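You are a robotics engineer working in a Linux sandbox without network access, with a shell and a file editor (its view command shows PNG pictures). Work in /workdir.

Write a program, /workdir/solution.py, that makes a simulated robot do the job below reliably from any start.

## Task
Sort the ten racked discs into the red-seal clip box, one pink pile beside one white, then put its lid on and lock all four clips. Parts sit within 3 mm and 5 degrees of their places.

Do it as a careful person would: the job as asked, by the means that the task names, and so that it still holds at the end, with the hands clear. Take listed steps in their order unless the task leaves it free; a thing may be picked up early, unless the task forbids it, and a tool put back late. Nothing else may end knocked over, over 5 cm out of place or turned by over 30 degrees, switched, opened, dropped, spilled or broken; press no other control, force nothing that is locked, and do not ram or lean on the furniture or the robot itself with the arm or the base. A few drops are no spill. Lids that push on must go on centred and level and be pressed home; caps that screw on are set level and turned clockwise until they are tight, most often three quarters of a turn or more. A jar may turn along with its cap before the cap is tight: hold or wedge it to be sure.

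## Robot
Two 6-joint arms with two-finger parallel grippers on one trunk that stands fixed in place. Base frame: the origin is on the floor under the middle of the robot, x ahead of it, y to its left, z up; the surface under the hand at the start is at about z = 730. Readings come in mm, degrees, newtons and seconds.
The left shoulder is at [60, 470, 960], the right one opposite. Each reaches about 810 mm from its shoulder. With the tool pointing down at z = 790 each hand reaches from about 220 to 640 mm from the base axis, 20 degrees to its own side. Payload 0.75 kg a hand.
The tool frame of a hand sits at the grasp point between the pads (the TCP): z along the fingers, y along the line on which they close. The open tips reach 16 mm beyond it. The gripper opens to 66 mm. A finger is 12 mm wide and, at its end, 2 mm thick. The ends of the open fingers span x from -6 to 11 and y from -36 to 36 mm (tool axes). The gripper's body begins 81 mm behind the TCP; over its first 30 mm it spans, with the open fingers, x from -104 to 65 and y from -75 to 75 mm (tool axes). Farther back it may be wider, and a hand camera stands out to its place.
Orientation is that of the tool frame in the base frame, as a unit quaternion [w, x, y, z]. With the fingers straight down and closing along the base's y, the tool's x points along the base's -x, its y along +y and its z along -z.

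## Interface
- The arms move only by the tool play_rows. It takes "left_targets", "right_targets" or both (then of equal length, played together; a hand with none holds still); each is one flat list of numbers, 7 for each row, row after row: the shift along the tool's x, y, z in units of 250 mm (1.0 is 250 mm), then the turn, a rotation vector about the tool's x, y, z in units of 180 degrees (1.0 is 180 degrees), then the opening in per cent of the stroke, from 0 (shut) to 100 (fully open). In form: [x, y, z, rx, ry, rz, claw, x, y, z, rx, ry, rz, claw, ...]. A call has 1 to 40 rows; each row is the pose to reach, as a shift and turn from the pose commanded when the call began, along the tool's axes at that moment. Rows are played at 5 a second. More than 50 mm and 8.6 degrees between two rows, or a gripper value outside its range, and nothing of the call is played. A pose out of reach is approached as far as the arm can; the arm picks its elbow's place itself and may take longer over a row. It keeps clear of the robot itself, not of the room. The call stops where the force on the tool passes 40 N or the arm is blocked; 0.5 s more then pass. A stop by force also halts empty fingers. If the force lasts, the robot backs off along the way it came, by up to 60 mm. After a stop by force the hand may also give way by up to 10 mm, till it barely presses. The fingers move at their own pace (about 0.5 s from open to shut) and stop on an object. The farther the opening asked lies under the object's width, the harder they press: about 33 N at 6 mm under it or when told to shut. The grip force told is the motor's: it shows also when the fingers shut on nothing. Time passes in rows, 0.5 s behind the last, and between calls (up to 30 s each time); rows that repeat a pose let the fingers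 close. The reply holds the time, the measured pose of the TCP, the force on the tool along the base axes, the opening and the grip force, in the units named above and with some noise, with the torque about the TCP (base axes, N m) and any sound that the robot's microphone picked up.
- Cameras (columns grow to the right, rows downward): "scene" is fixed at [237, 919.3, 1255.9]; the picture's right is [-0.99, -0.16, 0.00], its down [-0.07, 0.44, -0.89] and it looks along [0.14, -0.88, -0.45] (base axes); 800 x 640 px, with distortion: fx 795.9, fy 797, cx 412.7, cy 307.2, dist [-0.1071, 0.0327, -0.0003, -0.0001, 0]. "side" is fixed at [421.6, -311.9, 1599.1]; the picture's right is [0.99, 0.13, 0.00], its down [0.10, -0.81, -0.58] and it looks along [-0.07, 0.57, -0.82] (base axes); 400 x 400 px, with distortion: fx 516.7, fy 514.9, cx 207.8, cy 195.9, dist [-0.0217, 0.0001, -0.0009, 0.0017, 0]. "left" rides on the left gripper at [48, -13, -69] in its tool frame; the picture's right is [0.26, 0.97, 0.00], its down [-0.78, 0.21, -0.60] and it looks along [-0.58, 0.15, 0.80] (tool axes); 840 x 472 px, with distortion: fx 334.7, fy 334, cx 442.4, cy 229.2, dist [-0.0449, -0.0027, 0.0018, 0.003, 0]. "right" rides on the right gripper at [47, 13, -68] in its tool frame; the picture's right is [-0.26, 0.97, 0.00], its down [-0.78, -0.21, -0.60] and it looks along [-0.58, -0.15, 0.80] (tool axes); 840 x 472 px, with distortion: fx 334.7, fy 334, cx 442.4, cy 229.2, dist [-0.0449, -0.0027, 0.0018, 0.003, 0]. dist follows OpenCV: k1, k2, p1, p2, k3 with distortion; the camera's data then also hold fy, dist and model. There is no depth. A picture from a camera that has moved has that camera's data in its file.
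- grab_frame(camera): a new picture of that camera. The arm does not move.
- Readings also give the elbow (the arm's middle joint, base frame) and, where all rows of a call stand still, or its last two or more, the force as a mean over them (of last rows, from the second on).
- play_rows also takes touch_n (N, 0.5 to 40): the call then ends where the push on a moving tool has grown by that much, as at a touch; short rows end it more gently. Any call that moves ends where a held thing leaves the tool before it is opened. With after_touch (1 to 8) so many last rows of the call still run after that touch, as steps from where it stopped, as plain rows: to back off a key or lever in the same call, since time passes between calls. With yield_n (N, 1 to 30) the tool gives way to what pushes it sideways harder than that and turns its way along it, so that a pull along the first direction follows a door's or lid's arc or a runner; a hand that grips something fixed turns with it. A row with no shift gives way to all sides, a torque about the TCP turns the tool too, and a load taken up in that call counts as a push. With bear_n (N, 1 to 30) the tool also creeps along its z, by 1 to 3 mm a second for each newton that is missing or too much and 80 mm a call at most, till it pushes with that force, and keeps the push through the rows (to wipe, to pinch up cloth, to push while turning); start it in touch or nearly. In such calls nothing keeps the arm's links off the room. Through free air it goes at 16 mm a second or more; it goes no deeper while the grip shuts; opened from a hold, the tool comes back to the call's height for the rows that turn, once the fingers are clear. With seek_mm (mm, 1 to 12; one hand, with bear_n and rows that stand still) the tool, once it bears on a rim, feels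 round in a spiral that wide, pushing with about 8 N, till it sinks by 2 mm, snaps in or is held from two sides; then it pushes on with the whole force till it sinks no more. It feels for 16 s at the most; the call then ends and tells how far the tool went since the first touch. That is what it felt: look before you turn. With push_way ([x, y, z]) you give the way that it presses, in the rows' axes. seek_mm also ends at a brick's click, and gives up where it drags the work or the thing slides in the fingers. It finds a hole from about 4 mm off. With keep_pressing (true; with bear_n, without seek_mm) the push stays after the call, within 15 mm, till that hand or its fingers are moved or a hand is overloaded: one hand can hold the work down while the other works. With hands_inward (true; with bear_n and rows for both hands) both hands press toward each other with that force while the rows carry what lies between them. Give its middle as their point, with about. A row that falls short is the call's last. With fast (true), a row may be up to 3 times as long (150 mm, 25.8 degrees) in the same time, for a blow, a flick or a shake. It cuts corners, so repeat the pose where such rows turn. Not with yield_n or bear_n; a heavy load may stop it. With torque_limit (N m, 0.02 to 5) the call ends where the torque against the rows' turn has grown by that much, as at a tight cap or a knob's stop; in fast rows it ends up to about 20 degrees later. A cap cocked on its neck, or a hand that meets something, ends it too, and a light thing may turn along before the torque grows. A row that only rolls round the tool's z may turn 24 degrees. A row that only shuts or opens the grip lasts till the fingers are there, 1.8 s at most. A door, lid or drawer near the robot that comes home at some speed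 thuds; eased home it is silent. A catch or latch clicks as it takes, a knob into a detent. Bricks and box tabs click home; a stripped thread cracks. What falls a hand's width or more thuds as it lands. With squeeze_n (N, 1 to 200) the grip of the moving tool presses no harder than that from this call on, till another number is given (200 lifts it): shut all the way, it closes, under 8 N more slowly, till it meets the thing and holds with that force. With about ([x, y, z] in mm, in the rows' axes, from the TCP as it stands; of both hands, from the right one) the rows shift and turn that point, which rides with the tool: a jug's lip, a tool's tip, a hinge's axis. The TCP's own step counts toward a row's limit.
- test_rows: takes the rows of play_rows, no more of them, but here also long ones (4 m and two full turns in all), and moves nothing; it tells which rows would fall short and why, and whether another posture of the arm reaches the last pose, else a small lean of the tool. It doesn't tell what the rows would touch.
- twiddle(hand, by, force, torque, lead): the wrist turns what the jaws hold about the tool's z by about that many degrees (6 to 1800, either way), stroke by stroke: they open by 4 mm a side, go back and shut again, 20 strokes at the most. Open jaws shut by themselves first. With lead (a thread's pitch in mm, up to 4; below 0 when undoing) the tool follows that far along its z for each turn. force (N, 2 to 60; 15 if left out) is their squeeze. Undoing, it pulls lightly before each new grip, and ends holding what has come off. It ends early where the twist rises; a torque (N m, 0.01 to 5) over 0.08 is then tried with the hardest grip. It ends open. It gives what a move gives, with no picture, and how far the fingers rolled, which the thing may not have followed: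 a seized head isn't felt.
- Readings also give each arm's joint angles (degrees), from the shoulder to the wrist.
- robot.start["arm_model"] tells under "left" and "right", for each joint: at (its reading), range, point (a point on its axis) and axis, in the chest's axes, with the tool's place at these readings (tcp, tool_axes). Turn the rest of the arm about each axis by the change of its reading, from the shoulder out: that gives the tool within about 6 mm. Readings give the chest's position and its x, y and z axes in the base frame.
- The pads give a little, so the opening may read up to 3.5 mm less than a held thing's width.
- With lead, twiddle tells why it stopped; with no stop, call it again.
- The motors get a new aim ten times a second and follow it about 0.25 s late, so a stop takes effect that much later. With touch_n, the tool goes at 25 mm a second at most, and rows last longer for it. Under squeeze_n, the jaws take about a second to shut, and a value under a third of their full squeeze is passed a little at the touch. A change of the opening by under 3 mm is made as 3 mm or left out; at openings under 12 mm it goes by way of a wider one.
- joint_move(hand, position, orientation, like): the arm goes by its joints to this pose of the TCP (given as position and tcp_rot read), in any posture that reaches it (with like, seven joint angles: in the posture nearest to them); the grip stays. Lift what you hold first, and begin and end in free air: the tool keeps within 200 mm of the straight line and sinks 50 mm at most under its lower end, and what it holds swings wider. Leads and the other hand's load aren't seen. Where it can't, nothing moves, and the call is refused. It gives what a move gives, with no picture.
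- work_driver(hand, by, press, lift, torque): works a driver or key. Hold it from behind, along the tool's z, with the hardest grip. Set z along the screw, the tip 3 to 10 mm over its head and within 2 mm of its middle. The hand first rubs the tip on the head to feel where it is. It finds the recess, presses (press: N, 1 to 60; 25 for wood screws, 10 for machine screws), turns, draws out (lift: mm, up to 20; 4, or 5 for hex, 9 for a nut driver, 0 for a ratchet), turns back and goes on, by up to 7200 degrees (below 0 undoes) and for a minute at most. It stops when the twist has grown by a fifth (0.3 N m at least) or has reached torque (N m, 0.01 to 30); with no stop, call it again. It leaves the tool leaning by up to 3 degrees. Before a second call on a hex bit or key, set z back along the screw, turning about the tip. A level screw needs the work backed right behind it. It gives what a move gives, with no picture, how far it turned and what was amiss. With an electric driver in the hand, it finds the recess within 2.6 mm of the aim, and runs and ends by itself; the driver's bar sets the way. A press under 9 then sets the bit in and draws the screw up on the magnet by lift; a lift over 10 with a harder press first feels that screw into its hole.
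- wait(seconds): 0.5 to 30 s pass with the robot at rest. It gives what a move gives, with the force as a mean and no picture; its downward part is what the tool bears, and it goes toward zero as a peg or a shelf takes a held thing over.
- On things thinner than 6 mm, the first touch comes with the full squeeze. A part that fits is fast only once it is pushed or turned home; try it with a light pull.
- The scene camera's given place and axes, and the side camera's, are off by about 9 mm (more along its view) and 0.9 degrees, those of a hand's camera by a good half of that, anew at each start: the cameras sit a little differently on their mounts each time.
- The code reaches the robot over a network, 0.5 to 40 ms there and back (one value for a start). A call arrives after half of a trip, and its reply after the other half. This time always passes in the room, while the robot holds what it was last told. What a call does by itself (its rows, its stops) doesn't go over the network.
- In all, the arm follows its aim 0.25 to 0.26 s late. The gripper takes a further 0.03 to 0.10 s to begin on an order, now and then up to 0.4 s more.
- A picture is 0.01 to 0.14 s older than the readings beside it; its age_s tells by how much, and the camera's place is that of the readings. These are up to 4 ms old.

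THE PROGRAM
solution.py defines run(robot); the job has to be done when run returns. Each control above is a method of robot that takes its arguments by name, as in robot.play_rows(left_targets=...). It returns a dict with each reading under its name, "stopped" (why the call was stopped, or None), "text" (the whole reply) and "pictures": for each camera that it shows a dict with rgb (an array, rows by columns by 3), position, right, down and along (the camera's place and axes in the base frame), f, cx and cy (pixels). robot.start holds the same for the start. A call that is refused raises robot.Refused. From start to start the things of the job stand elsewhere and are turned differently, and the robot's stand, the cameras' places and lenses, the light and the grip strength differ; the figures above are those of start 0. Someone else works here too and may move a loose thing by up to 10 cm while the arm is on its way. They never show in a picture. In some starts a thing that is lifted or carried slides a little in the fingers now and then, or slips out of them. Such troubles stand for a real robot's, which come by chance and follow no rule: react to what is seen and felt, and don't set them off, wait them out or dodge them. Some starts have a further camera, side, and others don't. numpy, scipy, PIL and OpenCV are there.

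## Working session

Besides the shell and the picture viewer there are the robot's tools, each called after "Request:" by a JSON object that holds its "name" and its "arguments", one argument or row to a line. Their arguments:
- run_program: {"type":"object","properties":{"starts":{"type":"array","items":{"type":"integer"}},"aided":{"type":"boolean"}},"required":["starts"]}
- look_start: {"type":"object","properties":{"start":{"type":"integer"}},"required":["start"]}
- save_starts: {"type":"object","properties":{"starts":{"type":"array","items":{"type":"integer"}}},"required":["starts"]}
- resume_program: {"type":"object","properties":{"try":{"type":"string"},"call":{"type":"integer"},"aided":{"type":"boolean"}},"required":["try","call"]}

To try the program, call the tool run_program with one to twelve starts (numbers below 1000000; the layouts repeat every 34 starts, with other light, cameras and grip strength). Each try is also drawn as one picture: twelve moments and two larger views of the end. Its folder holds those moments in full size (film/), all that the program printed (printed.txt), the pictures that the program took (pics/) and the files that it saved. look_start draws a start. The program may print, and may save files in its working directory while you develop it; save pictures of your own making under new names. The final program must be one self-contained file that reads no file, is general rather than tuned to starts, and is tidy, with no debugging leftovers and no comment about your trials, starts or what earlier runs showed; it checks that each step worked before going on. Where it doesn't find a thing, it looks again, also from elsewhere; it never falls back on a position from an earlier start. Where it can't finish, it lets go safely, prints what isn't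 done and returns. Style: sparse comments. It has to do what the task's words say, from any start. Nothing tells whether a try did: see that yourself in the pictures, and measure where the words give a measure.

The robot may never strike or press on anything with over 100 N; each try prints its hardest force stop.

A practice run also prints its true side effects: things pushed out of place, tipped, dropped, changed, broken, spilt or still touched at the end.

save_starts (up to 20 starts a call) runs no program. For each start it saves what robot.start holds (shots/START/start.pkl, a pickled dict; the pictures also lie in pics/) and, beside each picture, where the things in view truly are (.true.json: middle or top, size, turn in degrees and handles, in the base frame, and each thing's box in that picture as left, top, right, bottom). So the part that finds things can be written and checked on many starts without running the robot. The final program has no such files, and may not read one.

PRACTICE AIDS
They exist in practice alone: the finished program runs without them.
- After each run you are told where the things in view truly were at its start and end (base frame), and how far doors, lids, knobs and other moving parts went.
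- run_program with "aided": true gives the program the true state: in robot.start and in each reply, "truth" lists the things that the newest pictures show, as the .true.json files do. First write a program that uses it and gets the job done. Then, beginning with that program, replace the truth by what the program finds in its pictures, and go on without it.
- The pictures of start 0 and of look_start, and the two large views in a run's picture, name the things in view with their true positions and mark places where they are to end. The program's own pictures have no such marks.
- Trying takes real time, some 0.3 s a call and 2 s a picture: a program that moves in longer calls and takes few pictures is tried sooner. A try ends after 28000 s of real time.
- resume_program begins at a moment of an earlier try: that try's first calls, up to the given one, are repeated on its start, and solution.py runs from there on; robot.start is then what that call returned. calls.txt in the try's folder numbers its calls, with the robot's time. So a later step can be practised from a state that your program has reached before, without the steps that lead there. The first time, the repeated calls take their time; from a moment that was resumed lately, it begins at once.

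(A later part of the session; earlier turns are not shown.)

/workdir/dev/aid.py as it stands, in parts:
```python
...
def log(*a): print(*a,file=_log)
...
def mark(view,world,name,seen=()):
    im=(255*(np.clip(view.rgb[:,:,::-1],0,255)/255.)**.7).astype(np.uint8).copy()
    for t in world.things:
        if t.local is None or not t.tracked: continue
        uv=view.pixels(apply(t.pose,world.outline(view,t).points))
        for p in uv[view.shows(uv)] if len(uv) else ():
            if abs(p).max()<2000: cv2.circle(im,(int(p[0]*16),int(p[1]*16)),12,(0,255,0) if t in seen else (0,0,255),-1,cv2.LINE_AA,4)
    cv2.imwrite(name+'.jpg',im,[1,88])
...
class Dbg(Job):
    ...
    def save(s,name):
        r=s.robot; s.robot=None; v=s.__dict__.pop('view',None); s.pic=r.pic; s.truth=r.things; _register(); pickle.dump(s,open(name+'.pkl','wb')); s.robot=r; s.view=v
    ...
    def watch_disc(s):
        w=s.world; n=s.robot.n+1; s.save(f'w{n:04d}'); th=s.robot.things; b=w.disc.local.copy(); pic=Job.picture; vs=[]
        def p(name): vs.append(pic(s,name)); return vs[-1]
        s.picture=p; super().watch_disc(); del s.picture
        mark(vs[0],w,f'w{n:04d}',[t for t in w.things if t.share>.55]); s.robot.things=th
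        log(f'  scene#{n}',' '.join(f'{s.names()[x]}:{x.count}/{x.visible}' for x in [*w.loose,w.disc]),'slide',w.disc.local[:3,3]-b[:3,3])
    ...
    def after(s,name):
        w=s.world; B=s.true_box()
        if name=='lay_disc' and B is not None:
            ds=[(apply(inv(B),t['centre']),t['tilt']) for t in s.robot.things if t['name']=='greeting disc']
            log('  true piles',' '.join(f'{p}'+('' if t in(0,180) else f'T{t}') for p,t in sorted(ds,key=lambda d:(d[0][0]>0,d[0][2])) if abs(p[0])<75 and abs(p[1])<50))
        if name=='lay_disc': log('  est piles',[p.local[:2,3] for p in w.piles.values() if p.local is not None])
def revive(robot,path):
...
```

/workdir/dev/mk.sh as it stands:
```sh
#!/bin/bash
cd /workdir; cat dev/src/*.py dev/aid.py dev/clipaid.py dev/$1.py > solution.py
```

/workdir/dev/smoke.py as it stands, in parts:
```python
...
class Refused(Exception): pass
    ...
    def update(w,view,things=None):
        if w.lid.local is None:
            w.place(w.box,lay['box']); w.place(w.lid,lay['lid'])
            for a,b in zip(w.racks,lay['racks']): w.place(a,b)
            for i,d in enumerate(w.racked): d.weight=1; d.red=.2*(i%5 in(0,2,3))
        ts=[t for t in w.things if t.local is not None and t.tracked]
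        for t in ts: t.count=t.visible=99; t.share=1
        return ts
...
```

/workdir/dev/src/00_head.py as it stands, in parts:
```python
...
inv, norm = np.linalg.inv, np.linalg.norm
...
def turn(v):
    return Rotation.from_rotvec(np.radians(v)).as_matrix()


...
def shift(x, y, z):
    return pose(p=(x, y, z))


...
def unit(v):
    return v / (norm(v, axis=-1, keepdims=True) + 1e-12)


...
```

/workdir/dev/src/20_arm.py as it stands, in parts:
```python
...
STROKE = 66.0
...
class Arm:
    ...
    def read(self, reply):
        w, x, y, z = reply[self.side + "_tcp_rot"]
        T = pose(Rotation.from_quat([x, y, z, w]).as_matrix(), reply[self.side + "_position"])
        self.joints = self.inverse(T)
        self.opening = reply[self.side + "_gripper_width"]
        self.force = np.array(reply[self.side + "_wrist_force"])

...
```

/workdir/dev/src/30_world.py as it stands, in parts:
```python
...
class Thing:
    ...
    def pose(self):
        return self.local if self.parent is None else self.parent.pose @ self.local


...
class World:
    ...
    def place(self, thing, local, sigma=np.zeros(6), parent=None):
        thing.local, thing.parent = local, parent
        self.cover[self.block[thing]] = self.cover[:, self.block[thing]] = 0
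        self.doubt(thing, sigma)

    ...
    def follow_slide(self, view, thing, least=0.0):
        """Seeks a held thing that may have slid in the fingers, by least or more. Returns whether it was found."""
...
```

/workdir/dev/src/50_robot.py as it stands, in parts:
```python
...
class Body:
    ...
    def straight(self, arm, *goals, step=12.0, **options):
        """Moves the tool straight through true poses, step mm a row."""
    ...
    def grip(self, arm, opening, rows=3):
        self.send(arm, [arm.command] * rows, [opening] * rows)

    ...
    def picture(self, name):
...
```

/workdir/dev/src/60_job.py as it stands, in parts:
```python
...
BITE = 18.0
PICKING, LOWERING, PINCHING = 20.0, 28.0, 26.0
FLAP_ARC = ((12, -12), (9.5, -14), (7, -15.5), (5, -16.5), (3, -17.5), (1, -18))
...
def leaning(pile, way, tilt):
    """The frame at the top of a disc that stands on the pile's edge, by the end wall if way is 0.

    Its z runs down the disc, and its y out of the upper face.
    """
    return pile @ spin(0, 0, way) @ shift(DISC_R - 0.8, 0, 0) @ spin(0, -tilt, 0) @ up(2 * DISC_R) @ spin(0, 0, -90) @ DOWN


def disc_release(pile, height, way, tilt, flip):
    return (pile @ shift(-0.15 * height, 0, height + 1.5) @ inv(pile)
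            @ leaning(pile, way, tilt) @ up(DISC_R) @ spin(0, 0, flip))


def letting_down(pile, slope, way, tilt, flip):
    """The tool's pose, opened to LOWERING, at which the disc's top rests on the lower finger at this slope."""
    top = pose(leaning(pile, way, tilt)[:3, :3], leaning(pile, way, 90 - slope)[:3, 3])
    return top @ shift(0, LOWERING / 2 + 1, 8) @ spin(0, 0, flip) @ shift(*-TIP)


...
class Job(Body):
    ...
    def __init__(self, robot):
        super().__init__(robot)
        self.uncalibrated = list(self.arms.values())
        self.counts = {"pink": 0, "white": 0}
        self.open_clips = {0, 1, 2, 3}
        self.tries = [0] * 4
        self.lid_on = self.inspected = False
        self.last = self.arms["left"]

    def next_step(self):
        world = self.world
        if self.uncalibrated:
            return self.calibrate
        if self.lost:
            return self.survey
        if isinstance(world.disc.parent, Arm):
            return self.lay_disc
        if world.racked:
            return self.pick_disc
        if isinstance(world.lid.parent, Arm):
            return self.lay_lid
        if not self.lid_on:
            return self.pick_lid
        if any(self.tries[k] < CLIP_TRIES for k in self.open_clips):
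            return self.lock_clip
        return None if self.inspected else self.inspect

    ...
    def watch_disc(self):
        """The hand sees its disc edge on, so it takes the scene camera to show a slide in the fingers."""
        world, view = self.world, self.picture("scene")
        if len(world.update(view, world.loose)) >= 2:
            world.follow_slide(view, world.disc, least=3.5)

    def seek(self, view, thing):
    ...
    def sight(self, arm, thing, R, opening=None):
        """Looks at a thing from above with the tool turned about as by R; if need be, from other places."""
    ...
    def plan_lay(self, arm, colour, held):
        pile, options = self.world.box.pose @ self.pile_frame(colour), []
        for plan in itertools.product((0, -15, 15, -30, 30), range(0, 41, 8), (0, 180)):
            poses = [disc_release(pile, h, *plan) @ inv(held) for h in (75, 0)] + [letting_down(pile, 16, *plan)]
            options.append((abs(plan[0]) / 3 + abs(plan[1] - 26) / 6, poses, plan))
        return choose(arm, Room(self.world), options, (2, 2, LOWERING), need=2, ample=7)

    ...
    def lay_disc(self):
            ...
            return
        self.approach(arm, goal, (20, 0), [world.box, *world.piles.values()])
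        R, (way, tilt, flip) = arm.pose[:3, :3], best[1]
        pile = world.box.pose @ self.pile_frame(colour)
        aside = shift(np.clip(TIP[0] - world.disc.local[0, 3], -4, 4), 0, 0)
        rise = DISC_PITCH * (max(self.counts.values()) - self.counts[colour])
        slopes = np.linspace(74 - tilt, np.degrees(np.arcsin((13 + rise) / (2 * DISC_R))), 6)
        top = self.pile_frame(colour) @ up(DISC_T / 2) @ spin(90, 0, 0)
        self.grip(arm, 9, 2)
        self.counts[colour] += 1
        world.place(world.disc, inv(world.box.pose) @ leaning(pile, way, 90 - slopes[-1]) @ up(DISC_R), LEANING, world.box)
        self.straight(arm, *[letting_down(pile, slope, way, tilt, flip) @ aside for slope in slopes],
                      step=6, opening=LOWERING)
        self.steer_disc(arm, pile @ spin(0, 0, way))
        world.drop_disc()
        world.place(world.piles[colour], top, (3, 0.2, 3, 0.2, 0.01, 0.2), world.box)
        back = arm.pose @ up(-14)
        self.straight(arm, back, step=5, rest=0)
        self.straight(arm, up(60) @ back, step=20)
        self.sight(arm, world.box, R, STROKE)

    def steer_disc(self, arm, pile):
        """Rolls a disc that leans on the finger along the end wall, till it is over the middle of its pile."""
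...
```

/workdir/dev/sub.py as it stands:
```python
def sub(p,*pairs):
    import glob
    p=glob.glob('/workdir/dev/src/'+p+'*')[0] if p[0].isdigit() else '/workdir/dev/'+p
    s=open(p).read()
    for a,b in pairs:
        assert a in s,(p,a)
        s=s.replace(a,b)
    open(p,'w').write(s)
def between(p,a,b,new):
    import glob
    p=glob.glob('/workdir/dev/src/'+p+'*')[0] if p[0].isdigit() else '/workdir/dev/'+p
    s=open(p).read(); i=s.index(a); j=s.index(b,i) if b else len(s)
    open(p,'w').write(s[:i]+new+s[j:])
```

```bash
cd /workdir; cp -r dev/src dev/src_bak_ctx9; python3 - <<'E'
exec(open('dev/sub.py').read())
sub('60',
('''def letting_down(pile, slope, way, tilt, flip):
    """The tool's pose, opened to LOWERING, at which the disc's top rests on the lower finger at this slope."""
    top = pose(leaning(pile, way, tilt)[:3, :3], leaning(pile, way, 90 - slope)[:3, 3])
    return top @ shift(0, LOWERING / 2 + 1, 8) @''',
'''def letting_down(pile, slope, way, tilt, flip, opening=LOWERING, bite=8):
    """The tool's pose at which the disc's top rests on the lower finger at this slope."""
    top = pose(leaning(pile, way, tilt)[:3, :3], leaning(pile, way, 90 - slope)[:3, 3])
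    return top @ shift(0, opening / 2 + 1, bite) @'''),
('PICKING, LOWERING, PINCHING = 20.0, 28.0, 26.0','PICKING, LOOSE, LOWERING, PINCHING = 20.0, 9.0, 28.0, 26.0'),
('''            poses = [disc_release(pile, h, *plan) @ inv(held) for h in (75, 0)] + [letting_down(pile, 16, *plan)]
''','''            poses = [disc_release(pile, h, *plan) @ inv(held) for h in (75, 0)]
            poses += [letting_down(pile, slope, *plan) for slope in (63 - plan[1], 16)]
'''),
('(2, 2, LOWERING), need=2','(2, 6, LOWERING, LOWERING), need=2'),
('self.grip(arm, 9, 2)','self.grip(arm, LOOSE, 2)'),
('''        self.straight(arm, *[letting_down(pile, slope, way, tilt, flip) @ aside for slope in slopes],
                      step=6, opening=LOWERING)
''','''        # The fingers open wide only once they are away from the end wall.
        self.straight(arm, letting_down(pile, slopes[0], way, tilt, flip, LOOSE, 14) @ aside, step=6, rest=0)
        self.straight(arm, *[letting_down(pile, slope, way, tilt, flip) @ aside for slope in slopes[1:]],
                      step=6, opening=LOWERING)
'''),
('''        self.sight(arm, world.box, R, STROKE)

    def steer_disc''','''        self.check_piles(arm, R)

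    def check_piles(self, arm, R):
        """Looks into the box, from several sides if need be, and notes the piles that are not in their places."""
        world = self.world
        self.astray = [colour for colour, count in self.counts.items() if count]
        for yaw in (0, 50, -50):
            seen = self.sight(arm, world.box, turn(yaw * Z) @ R, STROKE)
            self.astray = [colour for colour in self.astray if world.piles[colour] not in seen]
            if not self.astray:
                return

    def steer_disc'''),
('''        self.open_clips = {0, 1, 2, 3}
''','''        self.astray = []
        self.open_clips = {0, 1, 2, 3}
'''),
('''        if not self.lid_on:
            print("Not done: the lid''','''        for colour in self.astray:
            print(f"Perhaps not done: the {colour} pile was not seen lying in its place.")
        if not self.lid_on:
            print("Not done: the lid'''),
('''        world, view = self.world, self.picture("scene")
        if len(world.update(view, world.loose)) >= 2:
            world.follow_slide(view, world.disc, least=3.5)
''','''        world, T = self.world, self.world.disc.pose
        if abs(unit(world.cameras["scene"].pose[:3, 3] - T[:3, 3]) @ T[:3, 1]) > 0.25:
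            view = self.picture("scene")
            if len(world.update(view, world.loose)) >= 2:
                world.follow_slide(view, world.disc, least=3.5)
'''))
sub('aid.py',
("n=s.robot.n+1; s.save(f'w{n:04d}'); th=","n=s.robot.n+1; th="),
("        mark(vs[0],w,f'w{n:04d}'","        if not vs: return\n        mark(vs[0],w,f'w{n:04d}'"),
("        if name=='lay_disc': log('  est piles',[p.local[:2,3] for p in w.piles.values() if p.local is not None])","        if name=='lay_disc': log('  est piles',[p.local[:2,3] for p in w.piles.values() if p.local is not None],'ASTRAY'*len(s.astray))"))
E
dev/mk.sh full; cat dev/sumr.py; cat dev/full.py; cat dev/smoke.py | head -40; du -sh runs; df -h /workdir | tail -1
```

```text
# sumr.py RUN : one short block per start
exec(open('/workdir/dev/rep.py').read())
exec(open('/workdir/dev/piles.py').read().split('for run in')[0].split('\n',2)[2])
for d in sorted(glob.glob(f'/workdir/runs/{int(sys.argv[1]):03d}_*')):
    if sys.argv[2:] and d.split('start')[-1] not in sys.argv[2:]: continue
    L=open(d+'/log.txt').read().split('\n'); steps=[l for l in L if l.startswith('==')]
    print(d.split('/')[-1],'steps',len(steps),' '.join(steps[-1].split()[1:4]),'misfit',[l.split()[1] for l in L if 'misfit' in l][::1],'heard',re.findall(r"heard: ([a-z, ]+)",' '.join(L)))
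    n=''
    for l in L:
        if l.startswith('=='): n=' '.join(l.split()[1:3])
        if 'TROUBLE' in l or 'Error' in l: print('    ',n,l[:110])
    o=[]; last=None
    for f in sorted(glob.glob(d+'/s0*.pkl')):
        j=pickle.load(open(f,'rb'))
        if j.world.racked or j.world.current or j.world.box.local is None: continue
        r=tops(j.truth,j.world.box.pose)
        if r and len(r[1])>=8:
            dev=[p[:2]-(np.sign(p[0])*PILE_X,0) for p in r[1]]; mv='' if last is None else '(%.0fmm %.0fd)'%gap(last,r[0]); last=r[0]
            o.append(f'{Job.next_step(j).__name__[:6] if Job.next_step(j) else ""}{mv}:{norm(dev,axis=1).max():.1f}')
            if len(o)==1: first=dev
    if o: print('    ',' '.join(o)); [print('      ',' '.join(f'{a:.0f},{b:.0f}' for a,b in x).replace('-0','0')) for x in (first,dev)]
def run(robot):
    guarded(Dbg(Proxy(robot)).work)
# smoke.py START... : runs solution.py against perfect kinematics with the vision stubbed out
import sys,os,tempfile,pickle,glob,json,numpy as np,time
L={}; exec(open('/workdir/dev/load.py').read(),L)
src=open('/workdir/solution.py').read()
class Refused(Exception): pass
def trial(s,wall=None,quiet=False):
    os.chdir(tempfile.mkdtemp()); G={'__name__':'<run_path>'}; exec(compile(src,'solution.py','exec'),G); g=type('g',(),{k:staticmethod(v) if callable(v) and not isinstance(v,type) else v for k,v in G.items() if not k.startswith('__')})
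    lay=L['layout'](s); st=L['start'](s)
    class Robot:
        def __init__(r):
            r.start=dict(st); r.start.setdefault('text',''); r.Refused=Refused; r.n=0; r.rows=0; r.job=None
            r.k={h:g.Arm(h,st) for h in g.SIDES}; r.T={h:a.forward(a.joints) for h,a in r.k.items()}; r.o={h:66. for h in g.SIDES}
        def reply(r,text=''):
            r.n+=1; o={'text':text,'stopped':None,'time_s':r.rows/5}
            for h,T in r.T.items():
                k=r.k[h]; q=k.inverse(T); assert (q>g.JOINT_LOW-12).all() and (q<g.JOINT_HIGH+8).all(),(h,q); T=k.forward(q+k.lags(q).mean(0))
                x,y,z,w=g.Rotation.from_matrix(T[:3,:3]).as_quat(); o.update({h+'_tcp_rot':[w,x,y,z],h+'_position':T[:3,3],h+'_gripper_width':r.o[h],h+'_wrist_force':[0,0,0]})
            return o
        def play_rows(r,left_targets=None,right_targets=None,**k):
            text=''
            for h,v in(('left',left_targets),('right',right_targets)):
                if v is None: continue
                v=np.reshape(v,(-1,7)); assert 1<=len(v)<=40; r.rows+=len(v)+2.5; Ts=[r.T[h]]+[r.T[h]@g.twist(np.r_[x[:3]*250,x[3:6]*180]) for x in v]
                for a,b in zip(Ts,Ts[1:]): d,an=g.gap(a,b); assert d<50 and an<8.6,(d,an)
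                j=r.job; r.T[h]=Ts[-1]; lo=0.3 if j.world.racked and not getattr(j,'skip',0) or j.world.current else 15
                r.o[h]=max(v[-1,6]*.66,lo)
                if r.T[h][2,3]<(815 if j.lid_on else 830): text='heard: click' if j.lid_on else 'heard: snap'
            return r.reply(text)
        def joint_move(r,hand,position,orientation):
            w,x,y,z=orientation; r.T[hand]=g.pose(g.Rotation.from_quat([x,y,z,w]).as_matrix(),position); return r.reply()
        def wait(r,seconds): return r.reply()
        def grab_frame(r,camera):
            p=dict(st['pictures'][camera]); p['rgb']=p['rgb'][:40,:40]; r.n+=1; return {'pictures':{camera:p},'text':'','stopped':None}
    r=Robot(); init=g.Body.__init__
    def new_init(j,robot): init(j,robot); r.job=j
    g.Body.__init__=new_init
    def update(w,view,things=None):
        if w.lid.local is None:
            w.place(w.box,lay['box']); w.place(w.lid,lay['lid'])
            for a,b in zip(w.racks,lay['racks']): w.place(a,b)
5.9G	runs
/dev/vda        252G  7.6G   74G  10% /
```

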